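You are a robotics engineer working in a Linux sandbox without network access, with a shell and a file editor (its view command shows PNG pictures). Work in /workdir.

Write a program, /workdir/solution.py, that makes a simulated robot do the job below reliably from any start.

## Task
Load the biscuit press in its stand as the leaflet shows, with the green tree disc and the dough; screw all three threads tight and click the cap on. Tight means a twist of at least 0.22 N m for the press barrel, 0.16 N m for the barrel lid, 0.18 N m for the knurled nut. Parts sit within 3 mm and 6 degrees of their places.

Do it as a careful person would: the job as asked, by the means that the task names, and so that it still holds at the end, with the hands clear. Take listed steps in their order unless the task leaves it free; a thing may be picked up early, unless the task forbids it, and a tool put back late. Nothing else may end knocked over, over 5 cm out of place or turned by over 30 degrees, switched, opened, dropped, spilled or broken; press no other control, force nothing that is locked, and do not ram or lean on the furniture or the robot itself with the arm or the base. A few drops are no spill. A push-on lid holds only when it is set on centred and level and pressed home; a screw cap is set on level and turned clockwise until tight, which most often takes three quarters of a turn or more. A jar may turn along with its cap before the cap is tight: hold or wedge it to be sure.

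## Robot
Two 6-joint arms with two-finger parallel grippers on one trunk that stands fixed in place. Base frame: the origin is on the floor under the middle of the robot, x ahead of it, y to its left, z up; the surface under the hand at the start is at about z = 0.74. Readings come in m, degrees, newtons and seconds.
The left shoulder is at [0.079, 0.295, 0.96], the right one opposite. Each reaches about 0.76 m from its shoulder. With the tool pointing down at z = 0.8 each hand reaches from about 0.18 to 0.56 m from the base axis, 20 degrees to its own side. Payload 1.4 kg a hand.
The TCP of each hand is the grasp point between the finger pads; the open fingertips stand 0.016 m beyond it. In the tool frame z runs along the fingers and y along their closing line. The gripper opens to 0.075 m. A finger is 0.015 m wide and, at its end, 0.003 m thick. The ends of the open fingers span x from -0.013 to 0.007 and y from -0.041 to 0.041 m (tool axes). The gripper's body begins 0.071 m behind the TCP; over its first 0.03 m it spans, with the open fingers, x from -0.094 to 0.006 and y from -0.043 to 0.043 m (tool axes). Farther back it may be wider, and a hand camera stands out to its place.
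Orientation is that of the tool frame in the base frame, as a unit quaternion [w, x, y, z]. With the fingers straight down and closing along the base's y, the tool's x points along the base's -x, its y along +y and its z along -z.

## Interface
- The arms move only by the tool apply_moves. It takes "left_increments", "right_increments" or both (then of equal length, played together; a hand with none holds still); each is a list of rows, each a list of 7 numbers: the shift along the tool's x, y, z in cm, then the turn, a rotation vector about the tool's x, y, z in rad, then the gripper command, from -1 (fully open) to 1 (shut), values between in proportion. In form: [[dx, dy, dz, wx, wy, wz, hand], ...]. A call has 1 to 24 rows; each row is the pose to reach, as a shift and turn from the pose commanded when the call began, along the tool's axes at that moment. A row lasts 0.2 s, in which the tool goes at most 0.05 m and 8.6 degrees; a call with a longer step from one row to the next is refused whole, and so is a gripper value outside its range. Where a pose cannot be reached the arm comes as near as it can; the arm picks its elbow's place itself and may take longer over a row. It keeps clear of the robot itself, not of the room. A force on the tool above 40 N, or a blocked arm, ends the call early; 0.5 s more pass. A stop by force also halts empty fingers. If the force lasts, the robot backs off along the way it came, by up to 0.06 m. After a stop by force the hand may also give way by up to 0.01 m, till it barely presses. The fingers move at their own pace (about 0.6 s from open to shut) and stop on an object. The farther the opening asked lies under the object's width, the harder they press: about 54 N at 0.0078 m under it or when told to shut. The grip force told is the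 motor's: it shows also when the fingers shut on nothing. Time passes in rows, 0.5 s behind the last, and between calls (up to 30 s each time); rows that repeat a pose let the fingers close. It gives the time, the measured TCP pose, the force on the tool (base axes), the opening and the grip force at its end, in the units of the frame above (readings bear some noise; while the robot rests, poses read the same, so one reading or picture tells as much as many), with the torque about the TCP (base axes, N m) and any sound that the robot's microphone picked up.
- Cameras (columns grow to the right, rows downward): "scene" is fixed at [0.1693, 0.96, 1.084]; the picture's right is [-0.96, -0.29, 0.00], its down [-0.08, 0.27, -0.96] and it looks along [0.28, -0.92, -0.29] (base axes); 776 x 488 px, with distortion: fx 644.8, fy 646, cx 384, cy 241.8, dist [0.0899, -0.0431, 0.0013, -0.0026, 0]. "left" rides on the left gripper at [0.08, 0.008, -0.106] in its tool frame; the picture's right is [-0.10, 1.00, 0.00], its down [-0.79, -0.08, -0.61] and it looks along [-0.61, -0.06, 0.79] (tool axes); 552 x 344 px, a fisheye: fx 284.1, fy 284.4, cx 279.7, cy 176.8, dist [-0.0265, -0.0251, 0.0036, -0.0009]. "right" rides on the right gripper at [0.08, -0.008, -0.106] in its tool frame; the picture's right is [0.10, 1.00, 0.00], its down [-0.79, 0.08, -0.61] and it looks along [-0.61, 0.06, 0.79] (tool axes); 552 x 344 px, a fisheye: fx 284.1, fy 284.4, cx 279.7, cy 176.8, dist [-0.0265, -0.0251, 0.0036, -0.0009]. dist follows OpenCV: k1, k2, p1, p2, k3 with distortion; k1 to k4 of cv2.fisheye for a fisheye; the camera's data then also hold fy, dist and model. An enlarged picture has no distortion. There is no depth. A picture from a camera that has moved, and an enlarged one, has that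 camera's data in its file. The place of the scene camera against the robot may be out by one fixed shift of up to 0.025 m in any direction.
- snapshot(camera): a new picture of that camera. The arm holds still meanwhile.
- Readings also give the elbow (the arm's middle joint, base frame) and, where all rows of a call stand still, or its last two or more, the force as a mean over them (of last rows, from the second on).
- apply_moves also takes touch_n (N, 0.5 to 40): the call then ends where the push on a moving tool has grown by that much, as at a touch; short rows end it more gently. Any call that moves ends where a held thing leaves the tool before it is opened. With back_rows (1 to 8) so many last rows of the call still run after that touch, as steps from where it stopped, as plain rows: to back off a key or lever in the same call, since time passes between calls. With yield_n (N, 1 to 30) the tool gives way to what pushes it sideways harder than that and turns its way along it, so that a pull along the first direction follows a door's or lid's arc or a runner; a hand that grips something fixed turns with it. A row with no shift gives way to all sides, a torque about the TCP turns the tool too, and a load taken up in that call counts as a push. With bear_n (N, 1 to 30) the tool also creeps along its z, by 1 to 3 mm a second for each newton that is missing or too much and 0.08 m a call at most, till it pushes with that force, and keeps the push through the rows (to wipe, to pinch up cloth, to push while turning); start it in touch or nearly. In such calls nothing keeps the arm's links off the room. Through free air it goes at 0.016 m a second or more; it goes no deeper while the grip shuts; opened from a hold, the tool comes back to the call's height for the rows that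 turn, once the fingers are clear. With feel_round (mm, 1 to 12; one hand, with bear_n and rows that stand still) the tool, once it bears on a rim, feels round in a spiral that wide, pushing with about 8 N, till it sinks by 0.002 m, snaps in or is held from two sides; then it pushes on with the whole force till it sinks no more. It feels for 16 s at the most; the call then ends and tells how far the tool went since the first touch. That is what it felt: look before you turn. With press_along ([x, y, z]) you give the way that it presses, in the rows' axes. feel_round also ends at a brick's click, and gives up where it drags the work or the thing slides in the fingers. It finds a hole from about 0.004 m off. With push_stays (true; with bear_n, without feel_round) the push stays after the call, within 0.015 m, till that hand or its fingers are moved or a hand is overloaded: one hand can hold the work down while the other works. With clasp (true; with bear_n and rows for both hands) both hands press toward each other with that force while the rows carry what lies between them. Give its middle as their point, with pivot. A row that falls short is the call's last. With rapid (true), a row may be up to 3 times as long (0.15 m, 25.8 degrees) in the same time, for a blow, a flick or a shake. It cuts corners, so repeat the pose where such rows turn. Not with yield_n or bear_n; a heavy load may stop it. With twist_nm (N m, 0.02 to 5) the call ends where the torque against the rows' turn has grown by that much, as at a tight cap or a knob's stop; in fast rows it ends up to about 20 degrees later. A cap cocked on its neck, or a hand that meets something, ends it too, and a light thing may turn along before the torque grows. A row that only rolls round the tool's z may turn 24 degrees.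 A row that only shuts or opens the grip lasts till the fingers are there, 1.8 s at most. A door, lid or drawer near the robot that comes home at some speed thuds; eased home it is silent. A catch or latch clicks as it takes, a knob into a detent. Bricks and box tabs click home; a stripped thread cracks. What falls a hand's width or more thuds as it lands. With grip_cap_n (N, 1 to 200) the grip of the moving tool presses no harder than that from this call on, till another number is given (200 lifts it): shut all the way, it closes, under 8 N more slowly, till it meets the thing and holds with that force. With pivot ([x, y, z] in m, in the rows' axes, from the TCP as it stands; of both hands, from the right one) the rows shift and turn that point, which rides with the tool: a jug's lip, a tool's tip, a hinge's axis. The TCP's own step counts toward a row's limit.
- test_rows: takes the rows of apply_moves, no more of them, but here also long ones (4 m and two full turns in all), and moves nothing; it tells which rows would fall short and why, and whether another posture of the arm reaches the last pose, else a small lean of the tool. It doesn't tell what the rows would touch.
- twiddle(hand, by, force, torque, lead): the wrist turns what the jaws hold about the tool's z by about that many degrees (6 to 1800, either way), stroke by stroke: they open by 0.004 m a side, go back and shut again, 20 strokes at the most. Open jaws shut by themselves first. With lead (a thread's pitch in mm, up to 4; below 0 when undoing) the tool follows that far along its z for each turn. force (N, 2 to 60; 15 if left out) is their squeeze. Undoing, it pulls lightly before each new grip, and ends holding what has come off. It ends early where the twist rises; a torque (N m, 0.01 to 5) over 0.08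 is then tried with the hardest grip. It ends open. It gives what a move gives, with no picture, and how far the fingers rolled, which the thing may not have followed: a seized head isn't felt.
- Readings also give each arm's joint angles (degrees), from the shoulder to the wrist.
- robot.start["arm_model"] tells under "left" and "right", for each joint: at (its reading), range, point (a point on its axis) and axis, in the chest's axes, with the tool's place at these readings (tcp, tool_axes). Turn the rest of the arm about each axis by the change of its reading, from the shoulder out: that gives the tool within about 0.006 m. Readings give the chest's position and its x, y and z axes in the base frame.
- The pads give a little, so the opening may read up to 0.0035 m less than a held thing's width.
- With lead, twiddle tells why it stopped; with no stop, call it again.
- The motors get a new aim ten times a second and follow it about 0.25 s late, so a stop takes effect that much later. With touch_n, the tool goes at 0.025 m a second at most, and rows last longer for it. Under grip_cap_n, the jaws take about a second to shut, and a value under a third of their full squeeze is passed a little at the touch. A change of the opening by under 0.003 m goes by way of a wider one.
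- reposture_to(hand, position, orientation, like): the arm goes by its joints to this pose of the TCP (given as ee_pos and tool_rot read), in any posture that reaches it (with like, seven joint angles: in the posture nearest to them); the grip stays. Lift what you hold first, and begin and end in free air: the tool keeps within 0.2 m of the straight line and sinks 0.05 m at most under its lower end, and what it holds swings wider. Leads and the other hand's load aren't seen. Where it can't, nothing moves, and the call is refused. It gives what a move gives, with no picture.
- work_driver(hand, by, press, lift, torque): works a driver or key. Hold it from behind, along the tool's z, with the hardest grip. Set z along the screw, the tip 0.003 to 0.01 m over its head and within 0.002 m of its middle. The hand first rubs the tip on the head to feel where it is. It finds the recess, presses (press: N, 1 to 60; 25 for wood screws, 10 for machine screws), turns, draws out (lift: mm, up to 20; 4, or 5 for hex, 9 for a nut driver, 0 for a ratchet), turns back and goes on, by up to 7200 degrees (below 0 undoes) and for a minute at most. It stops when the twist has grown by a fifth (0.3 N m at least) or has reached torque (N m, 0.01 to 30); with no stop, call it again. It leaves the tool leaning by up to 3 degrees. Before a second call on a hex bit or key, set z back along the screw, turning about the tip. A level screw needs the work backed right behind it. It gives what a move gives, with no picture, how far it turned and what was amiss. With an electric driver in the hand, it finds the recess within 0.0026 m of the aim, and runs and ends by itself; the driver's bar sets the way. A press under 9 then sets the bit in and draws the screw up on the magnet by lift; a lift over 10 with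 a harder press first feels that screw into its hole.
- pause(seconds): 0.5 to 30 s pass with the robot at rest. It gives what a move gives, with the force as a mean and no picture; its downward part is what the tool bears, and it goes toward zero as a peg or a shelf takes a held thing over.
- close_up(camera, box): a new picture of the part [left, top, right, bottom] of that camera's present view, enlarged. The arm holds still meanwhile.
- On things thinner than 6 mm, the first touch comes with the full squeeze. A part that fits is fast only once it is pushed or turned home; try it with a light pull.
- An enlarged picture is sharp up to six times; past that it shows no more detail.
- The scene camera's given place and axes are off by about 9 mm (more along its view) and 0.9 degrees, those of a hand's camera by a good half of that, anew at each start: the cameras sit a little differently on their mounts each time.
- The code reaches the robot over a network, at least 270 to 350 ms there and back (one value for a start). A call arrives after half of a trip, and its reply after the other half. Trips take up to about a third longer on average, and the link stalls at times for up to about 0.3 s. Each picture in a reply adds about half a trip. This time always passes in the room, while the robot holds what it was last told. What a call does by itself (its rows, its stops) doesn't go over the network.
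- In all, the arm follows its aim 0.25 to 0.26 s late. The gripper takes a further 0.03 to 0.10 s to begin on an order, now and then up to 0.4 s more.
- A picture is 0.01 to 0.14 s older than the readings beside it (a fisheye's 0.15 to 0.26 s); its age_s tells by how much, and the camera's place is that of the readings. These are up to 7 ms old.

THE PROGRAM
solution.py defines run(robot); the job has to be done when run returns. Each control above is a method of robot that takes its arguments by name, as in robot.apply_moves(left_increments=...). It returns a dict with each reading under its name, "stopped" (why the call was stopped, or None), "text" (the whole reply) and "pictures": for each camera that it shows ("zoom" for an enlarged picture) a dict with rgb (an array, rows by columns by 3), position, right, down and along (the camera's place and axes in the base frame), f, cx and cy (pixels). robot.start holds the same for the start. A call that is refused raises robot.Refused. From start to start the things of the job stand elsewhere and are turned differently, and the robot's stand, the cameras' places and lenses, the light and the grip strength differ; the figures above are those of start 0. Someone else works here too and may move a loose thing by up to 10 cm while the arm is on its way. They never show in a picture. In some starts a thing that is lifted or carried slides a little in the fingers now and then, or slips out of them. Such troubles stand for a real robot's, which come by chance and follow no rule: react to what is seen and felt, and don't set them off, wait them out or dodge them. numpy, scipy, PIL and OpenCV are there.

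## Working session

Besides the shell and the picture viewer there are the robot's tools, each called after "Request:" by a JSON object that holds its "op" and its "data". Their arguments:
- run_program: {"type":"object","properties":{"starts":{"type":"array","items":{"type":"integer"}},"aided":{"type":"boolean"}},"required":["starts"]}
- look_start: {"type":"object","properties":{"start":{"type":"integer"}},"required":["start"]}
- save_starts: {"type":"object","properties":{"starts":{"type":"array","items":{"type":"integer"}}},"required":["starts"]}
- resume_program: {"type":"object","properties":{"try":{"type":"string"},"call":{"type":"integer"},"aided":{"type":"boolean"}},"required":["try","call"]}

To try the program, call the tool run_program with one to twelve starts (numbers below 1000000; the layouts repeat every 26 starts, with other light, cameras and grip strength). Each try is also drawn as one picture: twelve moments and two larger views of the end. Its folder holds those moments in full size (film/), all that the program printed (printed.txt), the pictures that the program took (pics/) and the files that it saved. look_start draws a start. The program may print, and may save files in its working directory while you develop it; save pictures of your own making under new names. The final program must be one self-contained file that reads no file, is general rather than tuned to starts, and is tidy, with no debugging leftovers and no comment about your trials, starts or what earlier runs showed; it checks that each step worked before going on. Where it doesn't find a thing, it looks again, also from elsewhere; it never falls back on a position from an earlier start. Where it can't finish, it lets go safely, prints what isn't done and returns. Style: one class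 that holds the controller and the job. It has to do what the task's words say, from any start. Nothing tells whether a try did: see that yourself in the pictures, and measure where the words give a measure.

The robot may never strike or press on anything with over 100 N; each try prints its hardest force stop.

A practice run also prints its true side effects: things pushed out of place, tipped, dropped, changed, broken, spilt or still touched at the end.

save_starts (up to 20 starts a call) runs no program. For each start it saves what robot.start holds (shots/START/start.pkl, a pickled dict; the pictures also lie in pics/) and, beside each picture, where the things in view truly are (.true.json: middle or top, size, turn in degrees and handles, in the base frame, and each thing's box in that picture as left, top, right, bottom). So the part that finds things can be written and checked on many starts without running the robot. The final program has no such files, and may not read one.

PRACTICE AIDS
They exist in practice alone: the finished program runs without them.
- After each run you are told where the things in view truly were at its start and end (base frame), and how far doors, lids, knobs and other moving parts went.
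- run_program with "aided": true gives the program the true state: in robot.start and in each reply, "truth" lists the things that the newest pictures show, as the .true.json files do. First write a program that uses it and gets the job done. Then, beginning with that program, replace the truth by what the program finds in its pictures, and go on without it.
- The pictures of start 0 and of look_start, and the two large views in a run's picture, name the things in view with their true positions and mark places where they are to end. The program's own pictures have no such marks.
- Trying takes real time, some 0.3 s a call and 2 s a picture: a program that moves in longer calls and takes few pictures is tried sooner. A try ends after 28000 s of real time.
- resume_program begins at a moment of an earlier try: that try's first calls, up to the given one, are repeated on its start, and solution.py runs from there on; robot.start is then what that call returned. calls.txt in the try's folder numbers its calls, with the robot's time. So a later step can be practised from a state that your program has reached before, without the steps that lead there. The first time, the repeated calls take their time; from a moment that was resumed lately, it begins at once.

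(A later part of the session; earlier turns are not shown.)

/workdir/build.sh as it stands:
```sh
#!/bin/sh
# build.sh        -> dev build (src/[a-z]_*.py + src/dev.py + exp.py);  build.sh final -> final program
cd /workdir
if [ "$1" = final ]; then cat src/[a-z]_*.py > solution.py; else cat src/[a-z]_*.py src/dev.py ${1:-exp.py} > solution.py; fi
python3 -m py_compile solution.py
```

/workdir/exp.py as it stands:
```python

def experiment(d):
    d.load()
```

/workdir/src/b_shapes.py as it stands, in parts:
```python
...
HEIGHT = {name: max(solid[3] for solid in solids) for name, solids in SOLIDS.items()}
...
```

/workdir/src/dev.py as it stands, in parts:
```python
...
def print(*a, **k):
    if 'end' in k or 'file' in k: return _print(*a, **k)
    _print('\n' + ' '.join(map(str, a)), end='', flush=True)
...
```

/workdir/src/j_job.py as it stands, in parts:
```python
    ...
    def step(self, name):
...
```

Request:
{"op": "run_program", "data": {"starts": [2], "aided": true}}

```text
start 2: the program ran to its end; ended at 1233 s after 700 calls; force stops 0; side effects: none; picture: runs/027_start2/film.png
truly, at the start (base frame, m): filling stand middle [0.559, -0.082, 0.752], turned 12.0 degrees; disc ring middle [0.291, 0.077, 0.749], turned 6.0 degrees; tree disc middle [0.565, 0.187, 0.76], turned -95.0 degrees; chilled dough roll middle [0.283, 0.298, 0.778], turned -143.0 degrees; press plunger middle [0.594, -0.222, 0.807], turned -138.0 degrees; finger bar middle [0.38, 0.0, 0.744], turned -10.0 degrees; press barrel middle [0.452, 0.214, 0.785], turned -92.0 degrees; barrel lid middle [0.36, -0.142, 0.757], turned 153.0 degrees; knurled nut middle [0.387, -0.389, 0.746], turned 168.0 degrees; push cap middle [0.453, -0.213, 0.753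], turned -80.0 degrees; dough coaster middle [0.322, 0.298, 0.743], turned -74.0 degrees; heart disc middle [0.558, 0.109, 0.76], turned -95.0 degrees; disc rest middle [0.565, 0.187, 0.749], turned -95.0 degrees; star disc middle [0.572, 0.265, 0.76], turned -95.0 degrees
truly, at the end (base frame, m): filling stand middle [0.559, -0.081, 0.752], turned 10.0 degrees; disc ring middle [0.558, -0.081, 0.763], turned -52.0 degrees; tree disc middle [0.559, -0.08, 0.76], turned -89.0 degrees; chilled dough roll middle [0.559, -0.081, 0.794], turned 166.0 degrees; press plunger middle [0.558, -0.081, 0.892], turned -129.0 degrees; finger bar middle [0.558, -0.08, 0.863], turned -80.0 degrees; press barrel middle [0.558, -0.081, 0.808], turned 46.0 degrees; barrel lid middle [0.558, -0.081, 0.861], turned -10.0 degrees; knurled nut middle [0.558, -0.081, 0.873], turned -109.0 degrees; push cap middle [0.558, -0.081, 0.961], turned -70.0 degrees; heart disc middle [0.558, 0.109, 0.76], turned -95.0 degrees; disc rest middle [0.565, 0.187, 0.749], turned -95.0 degrees; biscuit press leaflet middle [0.796, 0.032, 0.873], turned -85.0 degrees; star disc middle [0.572, 0.265, 0.76], turned -95.0 degrees; dough coaster middle [0.322, 0.298, 0.743], turned -74.0 degrees
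calls 700 pics 200 real 1262 in calls 1206
```

View /workdir/runs/027_start2/film.png

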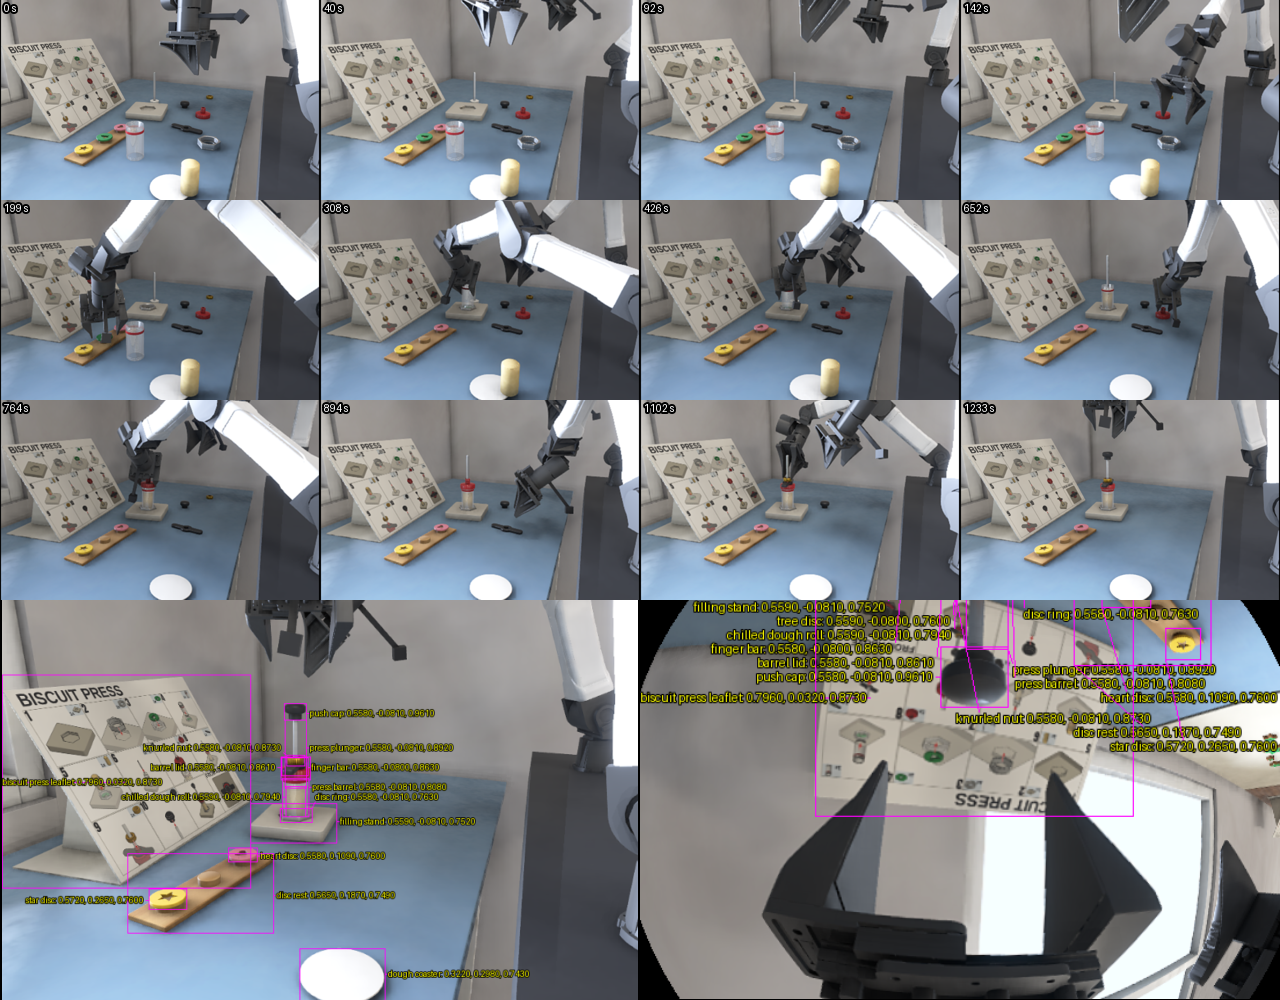

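```bash
cd /workdir && wc runs/027_start2/log.txt && ./lg 027_start2 | head -230
```

```text
  385  3423 21320 runs/027_start2/log.txt

   #4l left 0.69/2/5.8
   #6l left 0.80/1/0.5
   #8 snapshot taken 
   #8 wide left
   #9l stand 0.83/2/11.2
   #11l stand 0.76/2/8.2
   #13l stand 0.82/2/2.3
   #15l stand 0.80/2/1.7
   #17l stand 0.82/5/3.2
   #19 snapshot taken 
   #19 wide left
   #20l heart 0.83/0/1.1
   #21l star 0.79/0/1.6
   #22l disc 0.75/2/4.4
   #23l lid 0.71/0/6.6
   #24l nut 0.72/2/7.5
   #25l cap 0.66/0/1.3
   #26l bar 0.61/0/2.0
   #27l MISS-plunger 0.12/6/31.4
   #28l MISS-plunger 0.05/0/1.6
   #29l barrel 0.50/0/2.7
   #30l MISS-ring 0.00
   #31l MISS-ring 0.06/0/2.0
   #33 snapshot taken 
   #33 wide left
   #34l heart 0.80/2/3.1
   #35l coaster 0.64/1/2.8
   #36l ring 0.52/0/1.1
   #38 snapshot taken 
   #38 wide left
   #39l star 0.68/6/5.1
   #40l disc 0.69/1/2.8
   #44r right 0.68/2/6.2
   #46r right 0.74/0/0.3
   #49r stand 0.82/0/0.9 stand 0.82/0/0.9
   #51r stand 0.74/1/1.0
   #53r stand 0.77/4/3.4
   #55r stand 0.84/2/1.6
   #57 snapshot taken 
   #57 wide right
   #58r star 0.86/1/4.3
   #59r plunger 0.78/1/2.6
   #61 snapshot taken 
   #61 wide right
   #62r heart 0.43/2/3.5
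   #64 snapshot taken 
   #64 wide right
== checkpoint ring call 64 time 96.0 real 81
   #67 snapshot taken 
   #67 wide left
   #68l heart 0.80/1/1.5
   #69l star 0.72/1/2.6
   #70l disc 0.68/1/1.1
   #72 snapshot taken 
   #72 wide left
   #73l heart 0.84/3/2.3
   #74l star 0.68/0/2.1
   #75l disc 0.80/1/2.1
   #78 snapshot taken 
   #78 wide right
   #79r heart 0.85/12/4.7
   #80r star 0.85/1/0.4
   #81r dough 0.76/38/77.2
   #84l ring 0.64/1/1.6
   #85 snapshot taken 
   #85 wide left
   #86l star 0.46/0/0.9
   #87l disc 0.65/2/1.5
PICK ring right cost 2.5 pitch 35 at [289.62  83.49 740.  ] tilt 0 
   #90r ring 0.69/13/5.7
   #93r ring 0.73/1/0.9
   width 0.055 55.0
== checkpoint ring_held call 98 time 155.2 real 120
   #101r stand 0.39/4/2.0 ring 0.68/0/0.3
   #102l stand 0.41/5/2.5 ring 0.61/2/1.6
   #106r stand 0.81/4/1.3 ring 0.67/0/0.7
   #107l stand 0.52/3/0.4 ring 0.57/1/2.2
LOWER ring stand True [-0.1  0.8  8.3] [-0.1 -0.7  1. ] lean 0.3 grip [-1.6 -0.1 -1.1 -0.4 -0.2  0.3] [-0.3, 0.0, 1.3]
   #112l stand 0.52/1/0.3 ring 0.56/0/1.0
   #113r stand 0.83/1/0.7 ring 0.73/1/0.8
>> ring foot [-0.   0.1 14.4] lean 0.4 yaw -0.2 stand [558.3 -76.2] 12.0 TRUE [ 0.  0. 14.] -49.0 0 [0.559, -0.082] 12.0
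== checkpoint disc call 113 time 177.1 real 140
   #116l disc 0.81/9/3.2
   #117 snapshot taken 
   #117 wide left
   #118l heart 0.89/1/0.7
   #119l star 0.85/1/0.7
   #120l disc 0.81/1/2.0
PICK disc left cost 3.9 pitch 35 at [561.88 193.03 757.94] tilt 0 
   #122l disc 0.88/2/1.9
   #125l disc 0.89/10/3.1
   width 0.0424 54.4
== checkpoint disc_held call 130 time 206.0 real 159
   #133l stand 0.82/3/1.5 ring 0.63/2/0.9 disc 0.94/1/2.7
   #134r stand 0.84/3/1.9 ring 0.54/2/2.8 disc 0.93/0/0.8
   #138l stand 0.82/3/1.2 ring 0.68/1/0.4 disc 0.81/0/0.5
   #139r stand 0.84/1/0.5 ring 0.44/0/0.1 disc 0.84/0/0.2
   #143l stand 0.84/2/0.9 ring 0.62/1/0.5 disc 0.84/0/0.4
   #144r stand 0.84/0/0.1 ring 0.53/0/0.8 disc 0.87/0/0.1
LOWER disc ring False [0.3 2.5 5.5] [ 2.6 -3.1  3.2] lean 1.1 grip [-4.4  0.1 -0.9 -0.3 -0.2  0.1] [3.4, -2.3, 1.5]
   #150l stand 0.57/7/1.6 ring 0.59/1/0.3 disc 0.82/0/0.2
   #151r stand 0.82/1/0.2 ring 0.55/1/1.9 disc 0.90/1/0.5
   #154l stand 0.83/2/0.8 ring 0.61/0/0.4 disc 0.77/0/0.3
   #155r stand 0.85/1/0.4 ring 0.59/0/0.5 disc 0.89/0/0.2
LOWER disc ring False [-0.7  0.5  3.3] [1.6 0.5 3.6] lean 0.3 grip [-4.4  0.1 -1.1 -0.3 -0.   0.1] [3.7, -3.4, -0.9]
   #158l stand 0.44/3/0.7 ring 0.34/0/0.2 disc 0.94/0/0.4
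   #159r stand 0.85/1/0.4 ring 0.49/0/0.3 disc 0.82/6/0.8
   #163l stand 0.82/5/1.3 ring 0.62/0/0.4 disc 0.72/1/0.3
   #164r stand 0.85/0/0.1 ring 0.58/0/0.4 disc 0.88/0/0.2
LOWER disc ring True [-0.5  0.9  3.4] [0.8 1.6 3. ] lean 0.2 grip [-4.3  0.1 -0.9 -0.3 -0.   0.1] [1.1, -2.3, 0.4]
   #169l stand 0.82/4/1.5 ring 0.54/1/0.5 disc 0.82/1/0.8
   #170r stand 0.84/1/0.2 ring 0.51/1/1.3 disc 0.80/0/0.7
>> disc foot [ 0.6  0.6 18. ] lean 0.3 yaw 0.0 stand [558.9 -76.1] 12.0 TRUE [ 1.   1.  17.5] -84.0 0 [0.559, -0.082] 12.0
== checkpoint barrel call 170 time 256.6 real 211
   #173l barrel 0.60/1/1.0
   #174 snapshot taken 
   #174 wide left
   #175l heart 0.88/3/0.8
PICK barrel left cost 0.0 pitch 50 at [449.12 220.22 740.04] tilt 0 
   #177l barrel 0.35/2/1.6
   #180l barrel 0.39/6/2.9
   width 0.0441 54.4
== checkpoint barrel_held call 185 time 282.5 real 228
   #188l stand 0.80/3/1.4 ring 0.57/1/0.8 barrel 0.39/1/2.0
   #189r stand 0.68/2/1.1 ring 0.66/2/2.0 barrel 0.51/1/0.6
   #193l stand 0.81/1/0.5 ring 0.58/0/0.5 barrel 0.39/0/0.1
   #194r stand 0.64/1/0.5 ring 0.63/1/1.6 barrel 0.56/0/0.4
LOWER barrel ring True [-0.6  1.3  6.5] [-0.6 -1.7  0.3] lean 0.2 grip [-1.3 -0.2  1.9 -0.  -0.1  0.3] [1.0, -0.9, -0.9]
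   #199 turn 50 dz -2.4 twist 0.13 w 44.1 top 30.7 pad [-0.2  1.1 78.8] [-5.0, 2.2, 2.5]
   #203 turn 100 dz -3.4 twist 0.09 w 45.2 top 30.3 pad [-0.3 -0.2 80.5] [-5.2, 2.0, 3.1]
   #204r stand 0.72/2/1.3 barrel 0.48/3/1.7
   #208 turn 100 dz -3.2 twist 0.09 w 44.3 top 30.3 pad [-0.7 -1.9 76.9] [-4.4, -0.7, 2.9]
   #212 turn 100 dz -2.8 twist 0.04 w 44.6 top 29.5 pad [-0.  -0.9 76.6] [1.3, -2.1, 2.0]
   #213r stand 0.69/1/0.5 barrel 0.50/2/1.6
   #217 turn 100 dz -2.9 twist 0.11 w 44.3 top 28.3 pad [ 0.4 -1.  74.8] [-2.3, -0.4, 3.4]
   #221 turn 100 dz -3.0 twist 0.08 w 44.7 top 27.4 pad [ 0.4 -0.1 72. ] [-4.4, -0.2, 1.3]
   #222r stand 0.70/0/0.3 barrel 0.49/1/1.2
   #226 turn 100 dz -3.0 twist 0.05 w 44.4 top 26.5 pad [ 0.6 -0.5 74.6] [-3.9, 1.0, 2.7]
   #230 turn 100 dz -2.8 twist 0.09 w 44.1 top 25.6 pad [-0.5 -1.8 73.6] [-2.7, 0.7, 2.7]
   #231r stand 0.69/0/0.1 barrel 0.53/0/0.3
   #235 turn 100 dz -2.4 twist -0.02 w 44.5 top 24.9 pad [ 0.2 -1.4 72.8] [1.2, -0.7, 2.8]
   #239 apply_moves stopped in row 15 (left hand): the torque grew by the amount asked; the commanded pose is now the measured one 
   #239 turn 54 dz -1.1 twist -0.02 w 44.3 top 24.0 pad [ 1.   1.9 64.6] [-0.4, 0.4, 0.2]
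   #240r stand 0.69/0/0.4 barrel 0.42/1/0.6
   #241 turn 1 dz -2.1 twist 0.17 w 43.7 top 23.4 pad [-0.4  2.9 62.4] [2.0, -1.0, 0.5]
   #242 turn 1 dz -0.3 twist 0.33 w 43.7 top 23.4 pad [-0.6  2.7 62.1] [-1.7, 0.7, 1.2]
   #243 turn 2 dz -0.1 twist 0.30 w 43.7 top 23.4 pad [-0.4  2.8 62. ] [-0.3, -0.8, 2.8]
   #244 turn 2 dz 0.1 twist 0.40 w 43.7 top 23.4 pad [-0.3  2.8 62.1] [-2.4, -0.5, 4.8]
   #245 turn 2 dz 0.2 twist 0.47 w 43.7 top 23.4 pad [-0.2  3.1 62.2] [-3.3, 0.3, 4.1]
   #250l stand 0.59/1/1.2 ring 0.39/1/0.5 MISS-disc 0.32/3/1.2 barrel 0.40/0/0.9
   #251r stand 0.67/0/0.4 ring 0.61/2/1.8 MISS-disc 0.00 barrel 0.42/1/0.9
>> barrel foot [ 0.4 -0.1 22.8] lean 0.2 yaw 0.2 stand [559.8 -75.9] 10.9 TRUE [ 0.  0. 23.] 50.0 0 [0.559, -0.081] 10.0
== checkpoint dough call 251 time 429.1 real 379
   #254l MISS-dough 0.13/3/3.2
Trying again: the dough is not where it was.
   #256 snapshot taken 
   #256 wide left
   #258 snapshot taken 
   #258 wide left
   #259l heart 0.82/1/1.7
   #263 snapshot taken 
   #263 wide right
   #264r star 0.78/5/3.7
   #268 snapshot taken 
   #268 wide left
   #269l heart 0.79/1/1.0
   #271 snapshot taken 
   #271 wide left
   #272l heart 0.80/1/1.3
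   #275 snapshot taken 
   #275 wide right
   #276r star 0.80/1/1.7
   #277r dough 0.74/23/52.6
   #280l MISS-dough 0.12/4/3.1
Trying again: the dough is not where it was.
   #282 snapshot taken 
   #282 wide left
   #284 snapshot taken 
   #284 wide left
   #288 snapshot taken 
   #288 wide right
   #289r star 0.79/2/1.8
   #290r dough 0.84/11/37.7
   #294l dough 0.79/7/4.5
   #295 snapshot taken 
   #295 wide left
PICK dough right cost 0.5 pitch 45 at [278.87 302.47 747.46] tilt 0 
   #299r dough 0.89/1/1.4
   #302r dough 0.83/11/2.6
   width 0.0286 5.9
== checkpoint dough_held call 305 time 542.6 real 452
   #308l stand 0.40/0/0.5 MISS-barrel 0.20/1/2.2 dough 0.81/0/2.4
   #312l stand 0.43/0/0.1 MISS-barrel 0.16/1/1.1 dough 0.82/0/0.8
LOWER dough barrel True [-0.1  1.2 49.3] [-1.3 -0.6  0. ] lean 0.5 grip [-1.2  0.  -3.1 -0.1  0.4  0.2] [-0.4, -0.1, -0.3]
   #324l MISS-stand 0.32/0/0.2 MISS-ring 0.18/0/1.2 MISS-disc 0.00 MISS-barrel 0.17/1/1.4 dough 0.63/4/1.7
   #325r MISS-stand 0.19/0/0.4 MISS-ring 0.00 MISS-disc 0.00 barrel 0.46/5/1.9 dough 0.37/3/0.9
>> dough foot [-1.2 -0.8 23.1] lean 0.4 yaw 0.2 stand [559.1 -75.7] 10.9 TRUE [ 1.  -1.  22.5] 168.0 0 [0.559, -0.081] 10.0
== checkpoint plunger call 325 time 574.9 real 478
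   #328r plunger 0.72/6/2.8
   #329 snapshot taken 
   #329 wide right
   #330r heart 0.82/2/0.9
   #331r star 0.88/0/0.3
PICK plunger right cost 0.0 pitch 55 at [ 593.88 -215.84  740.04] tilt 0 
   #333r plunger 0.72/6/2.4
   #336r plunger 0.65/2/0.9
   width 0.0092 54.8
== checkpoint plunger_held call 341 time 600.0 real 496
   #344r MISS-stand 0.00 barrel 0.52/1/1.2 plunger 0.73/0/0.3
   #345l stand 0.86/6/2.4 barrel 0.46/1/1.4 plunger 0.62/3/1.7
   #348r MISS-stand 0.00 barrel 0.51/1/1.0 plunger 0.67/1/0.9
   #349l stand 0.84/0/0.1 barrel 0.46/0/1.0 plunger 0.65/1/1.4
LOWER plunger barrel True [-0.7 -0.2 28.1] [-0.  -0.5 -0. ] lean 0.4 grip [ 3.   0.1  0.8  0.   0.9 -0.1] [1.3, -0.2, 0.5]
   #357l stand 0.90/0/0.1 MISS-ring 0.25/0/0.6 MISS-disc 0.00 barrel 0.43/0/0.5 MISS-dough 0.25/0/0.8 plunger 0.65/1/0.8
   #358r MISS-stand 0.00 MISS-ring 0.00 MISS-disc 0.00 barrel 0.47/2/1.5 MISS-dough 0.00 plunger 0.72/4/0.9
>> plunger foot [-0.6  0.6 88.6] lean 0.2 yaw -0.1 stand [558.1 -76.1] 10.7 TRUE [-1.   0.  87.5] -126.0 0 [0.559, -0.081] 10.0
== checkpoint lid call 358 time 624.7 real 522
   #361r lid 0.67/1/2.0
   #362 snapshot taken 
   #362 wide right
   #363r heart 0.84/1/0.9
   #364r coaster 0.66/4/2.2
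PICK lid left cost 0.6 pitch 52 at [ 359.09 -137.32  740.05] tilt 0 
   #367l lid 0.71/2/1.7
   #370l lid 0.58/10/2.1
   width 0.017 54.6
== checkpoint lid_held call 374 time 655.6 real 543
   #377l MISS-stand 0.00 plunger 0.81/2/1.3 lid 0.75/0/1.0
   #378r MISS-stand 0.00 plunger 0.81/3/1.9 lid 0.74/4/2.8
```

```bash
cd /workdir && ./lg 027_start2 | tail -n +231; cat runs/027_start2/printed.txt | head; ls runs/027_start2; cp -r src old/src_1535
```

```text
   #382l MISS-stand 0.00 MISS-plunger 0.11/1/0.4 lid 0.72/0/0.4
   #383r MISS-stand 0.00 plunger 0.82/1/0.8 lid 0.76/0/0.8
LOWER lid plunger False [ -0.2   0.1 101.1] [ 1. -0. 72.] lean 0.3 grip [ 0.1  0.1  1.   0.2  0.1 -0.1] [0.5, 0.2, -0.1]
   #390l MISS-stand 0.00 plunger 0.84/0/0.8 lid 0.71/0/0.4
   #391r MISS-stand 0.00 plunger 0.82/0/0.5 lid 0.78/1/1.5
   #395l MISS-stand 0.00 plunger 0.90/0/0.5 lid 0.71/0/0.2
   #396r MISS-stand 0.00 plunger 0.82/0/0.7 lid 0.73/2/1.5
   #400l MISS-stand 0.00 plunger 0.78/8/2.1 lid 0.70/0/0.2
   #401r MISS-stand 0.00 plunger 0.80/1/0.6 lid 0.76/1/1.1
LOWER lid plunger True [-1.8 -1.2 97.4] [ 1.5  0.8 -2.5] lean 0.4 grip [0.1 0.1 1.1 0.4 0.  0.1] [0.2, -0.4, 1.2]
   #414l MISS-stand 0.00 MISS-barrel 0.32/1/1.0 lid 0.77/0/0.1
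   #415r stand 0.85/0/0.0 barrel 0.54/0/0.4 lid 0.78/2/2.7
   #417r stand 0.77/2/1.1
   #418l MISS-stand 0.00 MISS-barrel 0.33/1/1.0 lid 0.76/0/0.1
   #419r MISS-stand 0.25/1/0.2 barrel 0.36/2/0.4 lid 0.73/2/3.1
   #423l stand 0.42/0/0.4 barrel 0.38/1/0.4 lid 0.77/1/0.8
   #424r stand 0.42/3/0.6 barrel 0.38/0/0.7 lid 0.76/1/1.9
LOWER lid barrel True [0.2 0.8 4.8] [-0.4 -0.9  1. ] lean 0.1 grip [-0.2  0.1  1.8  0.2 -0.   0.2] [-1.1, -0.2, 0.6]
   #427 turn 45 dz -3.4 twist 0.10 w 16.9 top 110.8 pad [  0.    1.8 136.4] [-4.6, 1.6, 0.8]
   #431 turn 85 dz -2.0 twist 0.10 w 53.8 top 110.4 pad [ -1.   -0.2 116.8] [-0.7, 0.4, 2.0]
   #432r stand 0.84/1/0.7 lid 0.80/3/1.7
   #436 turn 84 dz -2.8 twist 0.06 w 53.5 top 109.7 pad [  0.1   1.3 116.9] [-3.9, 1.4, 2.6]
   #440 turn 85 dz -2.4 twist 0.10 w 53.8 top 109.0 pad [ -0.4   0.5 113.4] [-3.0, 0.7, 2.4]
   #441r stand 0.83/0/0.2 lid 0.80/0/1.0
   #445 turn 85 dz -2.7 twist 0.11 w 53.4 top 108.2 pad [  0.3   0.8 113.3] [-2.3, 1.2, 1.4]
   #449 turn 84 dz -2.5 twist 0.07 w 53.5 top 107.5 pad [  1.2   1.8 112.1] [-3.1, 0.4, 3.0]
   #450r stand 0.84/0/0.3 lid 0.79/5/1.0
   #454 turn 85 dz -2.6 twist 0.09 w 54.0 top 106.9 pad [  0.5   1.5 112.4] [-3.1, 0.2, 2.7]
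   #458 turn 85 dz -2.4 twist 0.09 w 53.8 top 106.2 pad [  0.8   0.2 110.8] [-4.0, 0.7, 3.2]
   #459r stand 0.82/0/0.3 lid 0.81/1/0.5
   #463 turn 85 dz -2.5 twist 0.08 w 53.9 top 105.6 pad [  0.8  -0.6 111.2] [-1.6, 0.3, 2.6]
   #467 turn 84 dz -2.5 twist 0.08 w 53.3 top 104.8 pad [  0.7   0.5 108.8] [-1.9, 0.0, 1.3]
   #468r stand 0.84/0/0.1 lid 0.81/0/0.3
   #472 apply_moves stopped in row 21 (left hand): the torque grew by the amount asked; the commanded pose is now the measured one 
   #472 turn 75 dz -1.4 twist 0.00 w 53.1 top 104.1 pad [  1.5  -0.4 110. ] [-0.4, 0.3, 2.7]
   #473r stand 0.80/0/0.2 lid 0.62/4/0.8
   #474 turn 1 dz -2.0 twist 0.14 w 53.1 top 103.5 pad [  1.1   1.6 107.9] [-1.8, 0.9, 4.8]
   #475 turn 2 dz -0.1 twist 0.20 w 53.1 top 103.5 pad [  1.2   1.6 107.8] [-2.6, 0.5, 5.2]
   #476 turn 2 dz -0.0 twist 0.25 w 53.1 top 103.5 pad [  1.1   1.5 107.7] [-3.8, 0.4, 3.4]
   #477 turn 2 dz -0.1 twist 0.29 w 53.1 top 103.5 pad [  1.1   1.6 107.6] [-3.7, 0.2, 5.2]
   #478 turn 2 dz 0.1 twist 0.26 w 53.1 top 103.5 pad [  1.2   1.2 107.7] [-2.5, 1.5, 4.2]
   #479 turn 2 dz -0.1 twist 0.25 w 53.1 top 103.5 pad [  1.2   1.6 107.5] [-1.6, -0.4, 4.9]
   #480 turn 2 dz 0.3 twist 0.25 w 53.1 top 103.5 pad [  1.2   1.6 107.8] [-2.1, 0.0, 5.6]
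   #481 turn 2 dz -0.1 twist 0.25 w 53.1 top 103.5 pad [  1.3   1.4 107.7] [-2.6, -0.1, 4.1]
   #486 apply_moves stopped in row 3 (left hand): the torque grew by the amount asked; the commanded pose is now the measured one 
   #486 turn 5 dz 0.3 twist 0.01 w 53.4 top 103.5 pad [ -0.8   3.1 107.6] [-1.3, 2.1, -0.4]
   #487r stand 0.82/0/0.4 lid 0.40/2/1.3
   #488 turn 1 dz -1.9 twist 0.27 w 53.4 top 103.6 pad [  0.    1.7 105.6] [-0.2, -1.6, 2.4]
   #489 turn 1 dz 0.2 twist 0.57 w 53.4 top 103.6 pad [ -0.3   2.  105.9] [1.9, -3.6, 5.1]
   #494l stand 0.89/0/0.8 MISS-ring 0.00 MISS-disc 0.00 barrel 0.48/2/1.5 dough 0.87/8/0.9 plunger 0.66/10/0.9 lid 0.67/0/0.5
   #495r stand 0.82/0/0.4 ring 0.50/0/1.4 MISS-disc 0.00 barrel 0.39/0/1.5 dough 0.74/2/1.3 MISS-plunger 0.26/1/0.3 lid 0.70/0/0.4
>> lid foot [ -0.2  -0.  103.3] lean 0.2 yaw 0.2 stand [557.4 -76.1] 10.5 TRUE [  0.    0.  103.5] -10.0 0 [0.559, -0.081] 10.0
== checkpoint bar call 495 time 879.0 real 822
   #498l bar 0.49/1/1.2
   #499 snapshot taken 
   #499 wide left
   #500l heart 0.81/1/0.9
   #501l star 0.50/1/1.0
PICK bar left cost 4.7 pitch 51 at [378.65   4.38 739.98] tilt 0 
   #503l bar 0.39/0/0.6
   #506l MISS-bar 0.17/1/0.6
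   width 0.0363 55.1
== checkpoint bar_held call 511 time 907.0 real 841
   #514l MISS-stand 0.00 plunger 0.83/2/1.3 bar 0.69/2/3.1
   #515r MISS-stand 0.00 plunger 0.81/0/0.8 bar 0.79/3/2.7
   #519l MISS-stand 0.00 plunger 0.83/1/0.4 bar 0.67/1/1.2
   #520r MISS-stand 0.00 plunger 0.81/1/0.7 bar 0.78/1/1.5
   #522l MISS-stand 0.00 MISS-plunger 0.16/0/0.2 bar 0.65/1/1.1
   #523r MISS-stand 0.00 plunger 0.85/0/0.2 bar 0.58/1/1.1
LOWER bar plunger True [ 0.4  1.  78. ] [ 0.2 -1.9 -1.1] lean 0.1 grip [-1.8  0.2 -0.3  0.7  0.8 -1.1] [-0.4, 0.2, 1.2]
   #534l MISS-stand 0.00 lid 0.53/7/2.3 bar 0.67/1/1.1
   #535r stand 0.55/1/0.4 lid 0.57/5/0.7 bar 0.73/2/2.4
   #539l stand 0.69/2/0.9 lid 0.37/6/1.2 bar 0.63/1/1.0
   #540r stand 0.49/0/0.3 lid 0.57/2/0.6 bar 0.75/1/0.6
LOWER bar lid True [ 0.1  1.2 23. ] [ 1.9  0.8 -2.4] lean 0.2 grip [-1.9  0.2 -0.1  0.8  0.9 -1.2] [-0.4, -0.3, 1.6]
   #549l stand 0.94/0/0.4 MISS-ring 0.00 MISS-disc 0.00 barrel 0.51/0/0.5 dough 0.62/7/0.7 plunger 0.70/2/0.6 lid 0.71/0/0.6 bar 0.77/1/1.6
   #550r stand 0.43/3/0.5 ring 0.40/1/0.7 MISS-disc 0.00 barrel 0.51/0/1.6 dough 0.65/1/0.8 plunger 0.75/3/1.2 lid 0.57/0/0.1 bar 0.67/1/2.4
>> bar foot [  0.2  -0.2 118.3] lean 1.6 yaw 90.5 stand [557.9 -76.1] 10.4 TRUE [  0.    0.  118.5] -79.0 0 [0.559, -0.081] 10.0
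== checkpoint nut call 550 time 961.5 real 895
   #553r nut 0.71/1/1.3
   #554 snapshot taken 
   #554 wide right
PICK nut right cost 2.7 pitch 48 at [ 387.43 -386.67  739.86] tilt 0 
   #556r nut 0.80/2/1.2
   #559r nut 0.56/3/1.0
   width 0.031 55.1
== checkpoint nut_held call 564 time 988.5 real 911
   #567r MISS-stand 0.00 plunger 0.74/0/0.6 nut 0.75/0/0.3
   #568l MISS-stand 0.00 plunger 0.70/0/0.9 nut 0.83/0/1.8
   #570r MISS-stand 0.00 plunger 0.59/1/0.6 nut 0.75/0/0.2
   #571l MISS-stand 0.00 plunger 0.77/0/1.3 nut 0.77/1/2.0
LOWER nut plunger True [-0.3 -0.  76.1] [-1.4  0.4 -1.7] lean 0.2 grip [ 1.1  0.1 -2.2 -0.1  0.2  0.2] [-0.2, -0.2, 0.7]
   #579r stand 0.40/0/0.5 lid 0.49/1/0.6 nut 0.79/0/0.1
   #580l MISS-stand 0.00 MISS-lid 0.16/0/0.4 MISS-nut 0.32/0/0.5
   #582l stand 0.80/6/2.0
   #583r stand 0.43/0/0.1 lid 0.53/0/0.1 nut 0.78/0/0.1
   #584l stand 0.90/0/0.0 lid 0.57/2/0.6 nut 0.73/1/1.7
   #588r stand 0.49/0/0.3 MISS-lid 0.16/1/0.4 nut 0.78/0/0.2
   #589l stand 0.94/0/0.1 lid 0.58/1/0.2 MISS-nut 0.19/1/0.6
LOWER nut lid True [-0.  -1.8  5.2] [-0.3  1.2  2.2] lean 0.1 grip [ 1.   0.1 -2.2 -0.2  0.1  0.2] [-0.1, 0.1, 0.3]
   #594 turn 80 dz -4.0 twist 0.07 w 31.0 top 133.3 pad [  2.5   0.2 142.8] [-1.4, -3.6, 1.5]
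   #598 turn 80 dz -1.8 twist 0.10 w 30.3 top 132.9 pad [  0.1  -1.2 145. ] [-1.4, -1.5, 2.7]
   #599l stand 0.85/0/0.5 nut 0.41/4/1.6
   #603 turn 84 dz -1.9 twist 0.04 w 30.5 top 133.0 pad [ -0.4   1.  145.3] [-1.6, -0.9, 3.0]
   #607 turn 80 dz -1.7 twist 0.09 w 30.9 top 132.5 pad [  0.5   1.1 143.4] [-0.6, -0.4, 1.9]
   #608l stand 0.84/1/0.4 MISS-nut 0.26/1/0.8
   #612 turn 85 dz -1.8 twist 0.07 w 30.4 top 132.0 pad [  0.7   0.8 142.7] [-2.1, -2.3, 2.3]
   #616 turn 85 dz -2.0 twist 0.08 w 30.2 top 131.6 pad [  0.7   1.5 142.4] [-2.2, -2.2, 1.3]
   #617l stand 0.81/0/0.3 nut 0.48/4/1.9
   #621 turn 85 dz -1.6 twist 0.08 w 30.2 top 130.7 pad [ -0.4   1.2 141.1] [0.5, -0.7, 2.1]
   #625 turn 79 dz -2.0 twist 0.05 w 30.8 top 130.2 pad [ -0.1   1.4 141.7] [-3.5, -2.2, 2.8]
   #626l stand 0.80/0/0.6 nut 0.57/1/1.3
   #630 turn 80 dz -1.8 twist 0.07 w 30.8 top 129.7 pad [ -0.7   1.3 140.9] [-1.6, -1.8, 2.7]
   #634 turn 80 dz -1.7 twist 0.06 w 30.1 top 129.3 pad [  1.3   0.8 139.4] [-0.4, -0.5, 1.2]
   #635l stand 0.80/0/0.5 nut 0.49/1/0.4
   #639 turn 80 dz -2.0 twist 0.06 w 30.3 top 128.9 pad [  0.4   1.4 139.8] [-1.9, -1.3, 1.0]
   #643 turn 80 dz -1.4 twist 0.06 w 30.8 top 128.5 pad [  0.    1.8 138.1] [-0.5, -0.8, 2.0]
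   #644l stand 0.81/0/0.4 nut 0.61/1/0.7
   #648 turn 58 dz -1.3 twist 0.04 w 29.8 top 127.9 pad [  0.3   1.8 139.8] [2.3, 0.4, 1.4]
   #652 apply_moves stopped in row 14 (right hand): the torque grew by the amount asked; the commanded pose is now the measured one 
   #652 turn 50 dz -0.3 twist 0.02 w 29.7 top 127.6 pad [  0.6   1.7 139.6] [-1.7, -1.2, 1.2]
   #653l stand 0.80/0/0.6 nut 0.49/0/0.5
   #654 turn 1 dz -1.2 twist 0.14 w 29.7 top 127.2 pad [ -0.4   0.9 138.3] [3.2, 0.7, 3.8]
   #655 turn 1 dz -0.1 twist 0.25 w 29.7 top 127.2 pad [ -0.4   1.3 138.2] [3.2, 0.8, 4.9]
   #656 turn 2 dz -0.2 twist 0.31 w 29.7 top 127.2 pad [ -0.5   1.3 138.1] [2.9, 1.2, 3.4]
   #657 turn 2 dz 0.0 twist 0.39 w 29.7 top 127.2 pad [ -0.6   1.6 138.1] [2.9, -0.5, 3.6]
   #658 turn 2 dz 0.1 twist 0.38 w 29.7 top 127.2 pad [ -0.6   1.9 138.3] [3.5, -0.5, 3.7]
   #659 turn 1 dz -0.2 twist 0.46 w 29.7 top 127.2 pad [ -0.7   1.9 138.1] [2.5, -0.8, 3.3]
   #664l stand 0.76/0/0.8 ring 0.41/0/1.1 MISS-disc 0.00 barrel 0.43/1/2.2 dough 0.70/5/0.6 plunger 0.80/0/0.3 lid 0.65/1/0.6 bar 0.56/2/1.5 nut 0.69/0/0.4
   #665r stand 0.91/2/1.3 MISS-ring 0.00 MISS-disc 0.00 barrel 0.51/1/0.3 dough 0.81/1/0.7 plunger 0.61/5/0.6 lid 0.47/2/0.5 bar 0.64/2/0.3 nut 0.77/0/0.4
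>> nut foot [  0.    0.  127.3] lean 0.1 yaw -0.2 stand [557.8 -76.8] 10.4 TRUE [ -1.   0. 127.] -109.0 0 [0.559, -0.081] 10.0
== checkpoint cap call 665 time 1178.4 real 1204
   #668r cap 0.84/4/2.1
   #669 snapshot taken 
   #669 wide right
   #670r heart 0.81/7/1.9
   #671r star 0.86/1/0.4
PICK cap right cost 0.6 pitch 45 at [ 452.42 -208.35  740.09] tilt 0 
   #673r cap 0.84/6/1.9
   #676r cap 0.76/5/1.5
   width 0.0365 54.8
== checkpoint cap_held call 679 time 1201.6 real 1220
   #682r MISS-stand 0.00 plunger 0.82/1/0.9 cap 0.69/0/0.9
   #683l MISS-stand 0.00 plunger 0.74/5/2.3 cap 0.77/2/3.1
   #685r MISS-stand 0.00 plunger 0.74/10/1.7 cap 0.68/0/0.7
   #686l MISS-stand 0.00 plunger 0.78/0/0.8 cap 0.72/1/2.2
LOWER cap plunger True [ 0.2 -0.2 13.8] [ 0.1  0.8 -0.3] lean 0.0 grip [ 1.2  0.  -0.3  0.6  0.1 -0.6] [1.9, 1.1, 0.9]
   #690 turn -0 dz -2.7 twist -0.01 w 36.5 top 127.3 pad [ -0.2   1.  229.1] [2.4, 1.0, 2.4]
   #691 turn 0 dz -6.5 twist -0.03 w 36.5 top 127.3 pad [ -0.7   0.3 222.5] [-0.8, 0.0, 3.9]
   #692 turn -1 dz -5.9 twist 0.01 w 36.5 top 127.3 pad [ -3.    1.3 216.7] [-0.7, 0.0, 5.5]
   #693 apply_moves heard: snap 
   #693 turn 0 dz -5.9 twist 0.03 w 36.5 top 127.3 pad [ -1.6   0.9 210.8] [0.3, 0.4, 10.5]
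   #694 turn 1 dz 5.9 twist -0.01 w 36.5 top 127.3 pad [  2.4   0.1 216.8] [-2.6, -0.3, 2.5]
   #699l MISS-stand 0.00 MISS-ring 0.00 MISS-disc 0.00 MISS-barrel 0.00 MISS-dough 0.00 plunger 0.80/0/0.2 lid 0.71/0/1.3 bar 0.43/2/0.8 nut 0.74/1/1.6 cap 0.65/3/3.5
   #700r MISS-stand 0.00 MISS-ring 0.00 MISS-disc 0.00 MISS-barrel 0.00 MISS-dough 0.00 plunger 0.71/3/1.3 MISS-lid 0.00 bar 0.52/1/0.7 nut 0.68/3/0.7 cap 0.79/0/0.3
>> cap foot [ -0.4   0.1 208.4] lean 0.4 yaw 0.1 stand [557.8 -76.8] 10.5 TRUE [ -1.   0. 208.] -70.0 0 [0.559, -0.081] 10.0

calls 700 pics 200 real 1262 in calls 1206 
calls.txt
d
film
film.png
log.txt
pics
printed.txt
rows.pkl
solution.py
state_bar.pkl
state_bar_held.pkl
state_barrel.pkl
state_barrel_held.pkl
state_cap.pkl
state_cap_held.pkl
state_disc.pkl
state_disc_held.pkl
state_dough.pkl
state_dough_held.pkl
state_lid.pkl
state_lid_held.pkl
state_nut.pkl
state_nut_held.pkl
state_plunger.pkl
state_plunger_held.pkl
state_ring.pkl
state_ring_held.pkl
```

```bash
cd /workdir
cat > e1.py <<'E'
RESUME=('027_start2','cap_held')
def experiment(d):
    def tr():
        t=d.robot.truth; print(d.reply['time'], {n: round(t[n]['centre'][2]*1e3-740-HEIGHT[n]*500,1) for n in ('disc','dough','plunger','cap')}, t['dough'])
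    d.robot.snapshot(camera='scene'); tr()
    d.step('cap'); tr()
    for s in (3, 10, 30):
        d.reply=d.robot.pause(seconds=s); d.robot.snapshot(camera='scene'); tr()
E
./build.sh e1.py
```

```text
(no output)
```

Request:
{"op": "resume_program", "data": {"try": "027_start2", "call": 679, "aided": true}}

```text
start 2: the program ran to its end; ended at 1281 s after 28 calls; force stops 0; side effects: none; picture: runs/028_start2/film.png
truly, at the start (base frame, m): filling stand middle [0.559, -0.082, 0.752], turned 12.0 degrees; disc ring middle [0.291, 0.077, 0.749], turned 6.0 degrees; tree disc middle [0.565, 0.187, 0.76], turned -95.0 degrees; chilled dough roll middle [0.283, 0.298, 0.778], turned -143.0 degrees; press plunger middle [0.594, -0.222, 0.807], turned -138.0 degrees; finger bar middle [0.38, 0.0, 0.744], turned -10.0 degrees; press barrel middle [0.452, 0.214, 0.785], turned -92.0 degrees; barrel lid middle [0.36, -0.142, 0.757], turned 153.0 degrees; knurled nut middle [0.387, -0.389, 0.746], turned 168.0 degrees; push cap middle [0.453, -0.213, 0.753], turned -80.0 degrees; dough coaster middle [0.322, 0.298, 0.743], turned -74.0 degrees; heart disc middle [0.558, 0.109, 0.76], turned -95.0 degrees; disc rest middle [0.565, 0.187, 0.749], turned -95.0 degrees; star disc middle [0.572, 0.265, 0.76], turned -95.0 degrees
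truly, at the end (base frame, m): filling stand middle [0.559, -0.081, 0.752], turned 10.0 degrees; disc ring middle [0.558, -0.081, 0.763], turned -52.0 degrees; tree disc middle [0.559, -0.08, 0.76], turned -89.0 degrees; chilled dough roll middle [0.559, -0.081, 0.794], turned 166.0 degrees; press plunger middle [0.558, -0.081, 0.893], turned -128.0 degrees; finger bar middle [0.558, -0.08, 0.863], turned -80.0 degrees; press barrel middle [0.558, -0.081, 0.808], turned 46.0 degrees; barrel lid middle [0.558, -0.081, 0.861], turned -10.0 degrees; knurled nut middle [0.558, -0.081, 0.873], turned -109.0 degrees; push cap middle [0.558, -0.081, 0.961], turned -70.0 degrees; heart disc middle [0.558, 0.109, 0.76], turned -95.0 degrees; disc rest middle [0.565, 0.187, 0.749], turned -95.0 degrees; biscuit press leaflet middle [0.796, 0.032, 0.873], turned -85.0 degrees; star disc middle [0.572, 0.265, 0.76], turned -95.0 degrees; dough coaster middle [0.322, 0.298, 0.743], turned -74.0 degrees
calls 707 pics 6 real 60 in calls 58
```

```bash
cd /workdir; W=330 ./lg
```

```text
   #680 snapshot taken 
1201.6 {'disc': np.float64(17.5), 'dough': np.float64(22.5), 'plunger': np.float64(87.5), 'cap': np.float64(39.0)} {'name': 'chilled dough roll', 'centre': [0.559, -0.081, 0.795], 'size': [0.036, 0.036, 0.065], 'yaw': 166.0, 'tilt': 0, 'foot_top_z': [0.763, 0.828]}
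== checkpoint cap call 680 time 1201.6 real 1
== checkpoint cap_held call 680 time 1201.6 real 1
   #683r MISS-stand 0.00 plunger 0.81/1/0.8 cap 0.69/0/0.8
   #684l MISS-stand 0.00 plunger 0.77/3/1.9 cap 0.77/2/3.1
   #686r MISS-stand 0.00 plunger 0.77/8/1.6 cap 0.68/0/0.7
   #687l MISS-stand 0.00 plunger 0.81/0/0.5 cap 0.72/2/2.3
LOWER cap plunger True [ 0.1 -0.8 13.3] [-1.6  1.9 -0.1] lean 0.2 grip [ 1.2  0.  -0.3  0.6  0.  -0.5] [1.8, 0.9, 1.2]
   #691 turn 0 dz -1.8 twist 0.05 w 36.4 top 127.3 pad [ -1.4   2.5 230.3] [0.8, 1.2, 1.9]
   #692 turn 0 dz -6.4 twist 0.02 w 36.4 top 127.3 pad [ -1.1   0.9 223.8] [-0.9, -0.7, 2.5]
   #693 turn -0 dz -6.4 twist -0.03 w 36.4 top 127.3 pad [ -2.9   2.6 217.4] [1.0, 0.4, 6.6]
   #694 apply_moves heard: snap 
   #694 turn 0 dz -6.3 twist 0.01 w 36.4 top 127.3 pad [ -2.3   1.6 211.1] [0.5, -0.2, 10.1]
   #695 turn -0 dz 10.8 twist 0.02 w 36.4 top 127.3 pad [ -0.6   1.9 222.1] [2.6, 1.1, 0.6]
   #700l MISS-stand 0.00 MISS-ring 0.00 MISS-disc 0.00 MISS-barrel 0.00 MISS-dough 0.00 plunger 0.78/1/0.3 lid 0.69/0/1.4 bar 0.44/2/1.3 nut 0.73/1/1.6 cap 0.64/2/3.0
   #701r MISS-stand 0.00 MISS-ring 0.00 MISS-disc 0.00 MISS-barrel 0.00 MISS-dough 0.00 plunger 0.71/1/0.6 MISS-lid 0.00 bar 0.46/1/0.9 nut 0.68/4/0.7 cap 0.82/0/0.2
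>> cap foot [ -0.5  -0.  209.1] lean 0.3 yaw 0.4 stand [557.8 -76.9] 10.5 TRUE [ -1.   0. 208.] -70.0 0 [0.559, -0.081] 10.0
1232.0 {'disc': np.float64(17.5), 'dough': np.float64(21.5), 'plunger': np.float64(85.5), 'cap': np.float64(208.0)} {'name': 'chilled dough roll', 'centre': [0.559, -0.081, 0.794], 'size': [0.036, 0.036, 0.065], 'yaw': 166.0, 'tilt': 0, 'foot_top_z': [0.762, 0.827]}
   #703 snapshot taken 
1237.6 {'disc': np.float64(17.5), 'dough': np.float64(21.5), 'plunger': np.float64(85.5), 'cap': np.float64(208.0)} {'name': 'chilled dough roll', 'centre': [0.559, -0.081, 0.794], 'size': [0.036, 0.036, 0.065], 'yaw': 166.0, 'tilt': 0, 'foot_top_z': [0.762, 0.827]}
   #705 snapshot taken 
1249.0 {'disc': np.float64(17.5), 'dough': np.float64(21.5), 'plunger': np.float64(85.5), 'cap': np.float64(208.0)} {'name': 'chilled dough roll', 'centre': [0.559, -0.081, 0.794], 'size': [0.036, 0.036, 0.065], 'yaw': 166.0, 'tilt': 0, 'foot_top_z': [0.762, 0.827]}
   #707 snapshot taken 
1280.5 {'disc': np.float64(17.5), 'dough': np.float64(21.5), 'plunger': np.float64(85.5), 'cap': np.float64(208.0)} {'name': 'chilled dough roll', 'centre': [0.559, -0.081, 0.794], 'size': [0.036, 0.036, 0.065], 'yaw': 166.0, 'tilt': 0, 'foot_top_z': [0.762, 0.827]}
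```

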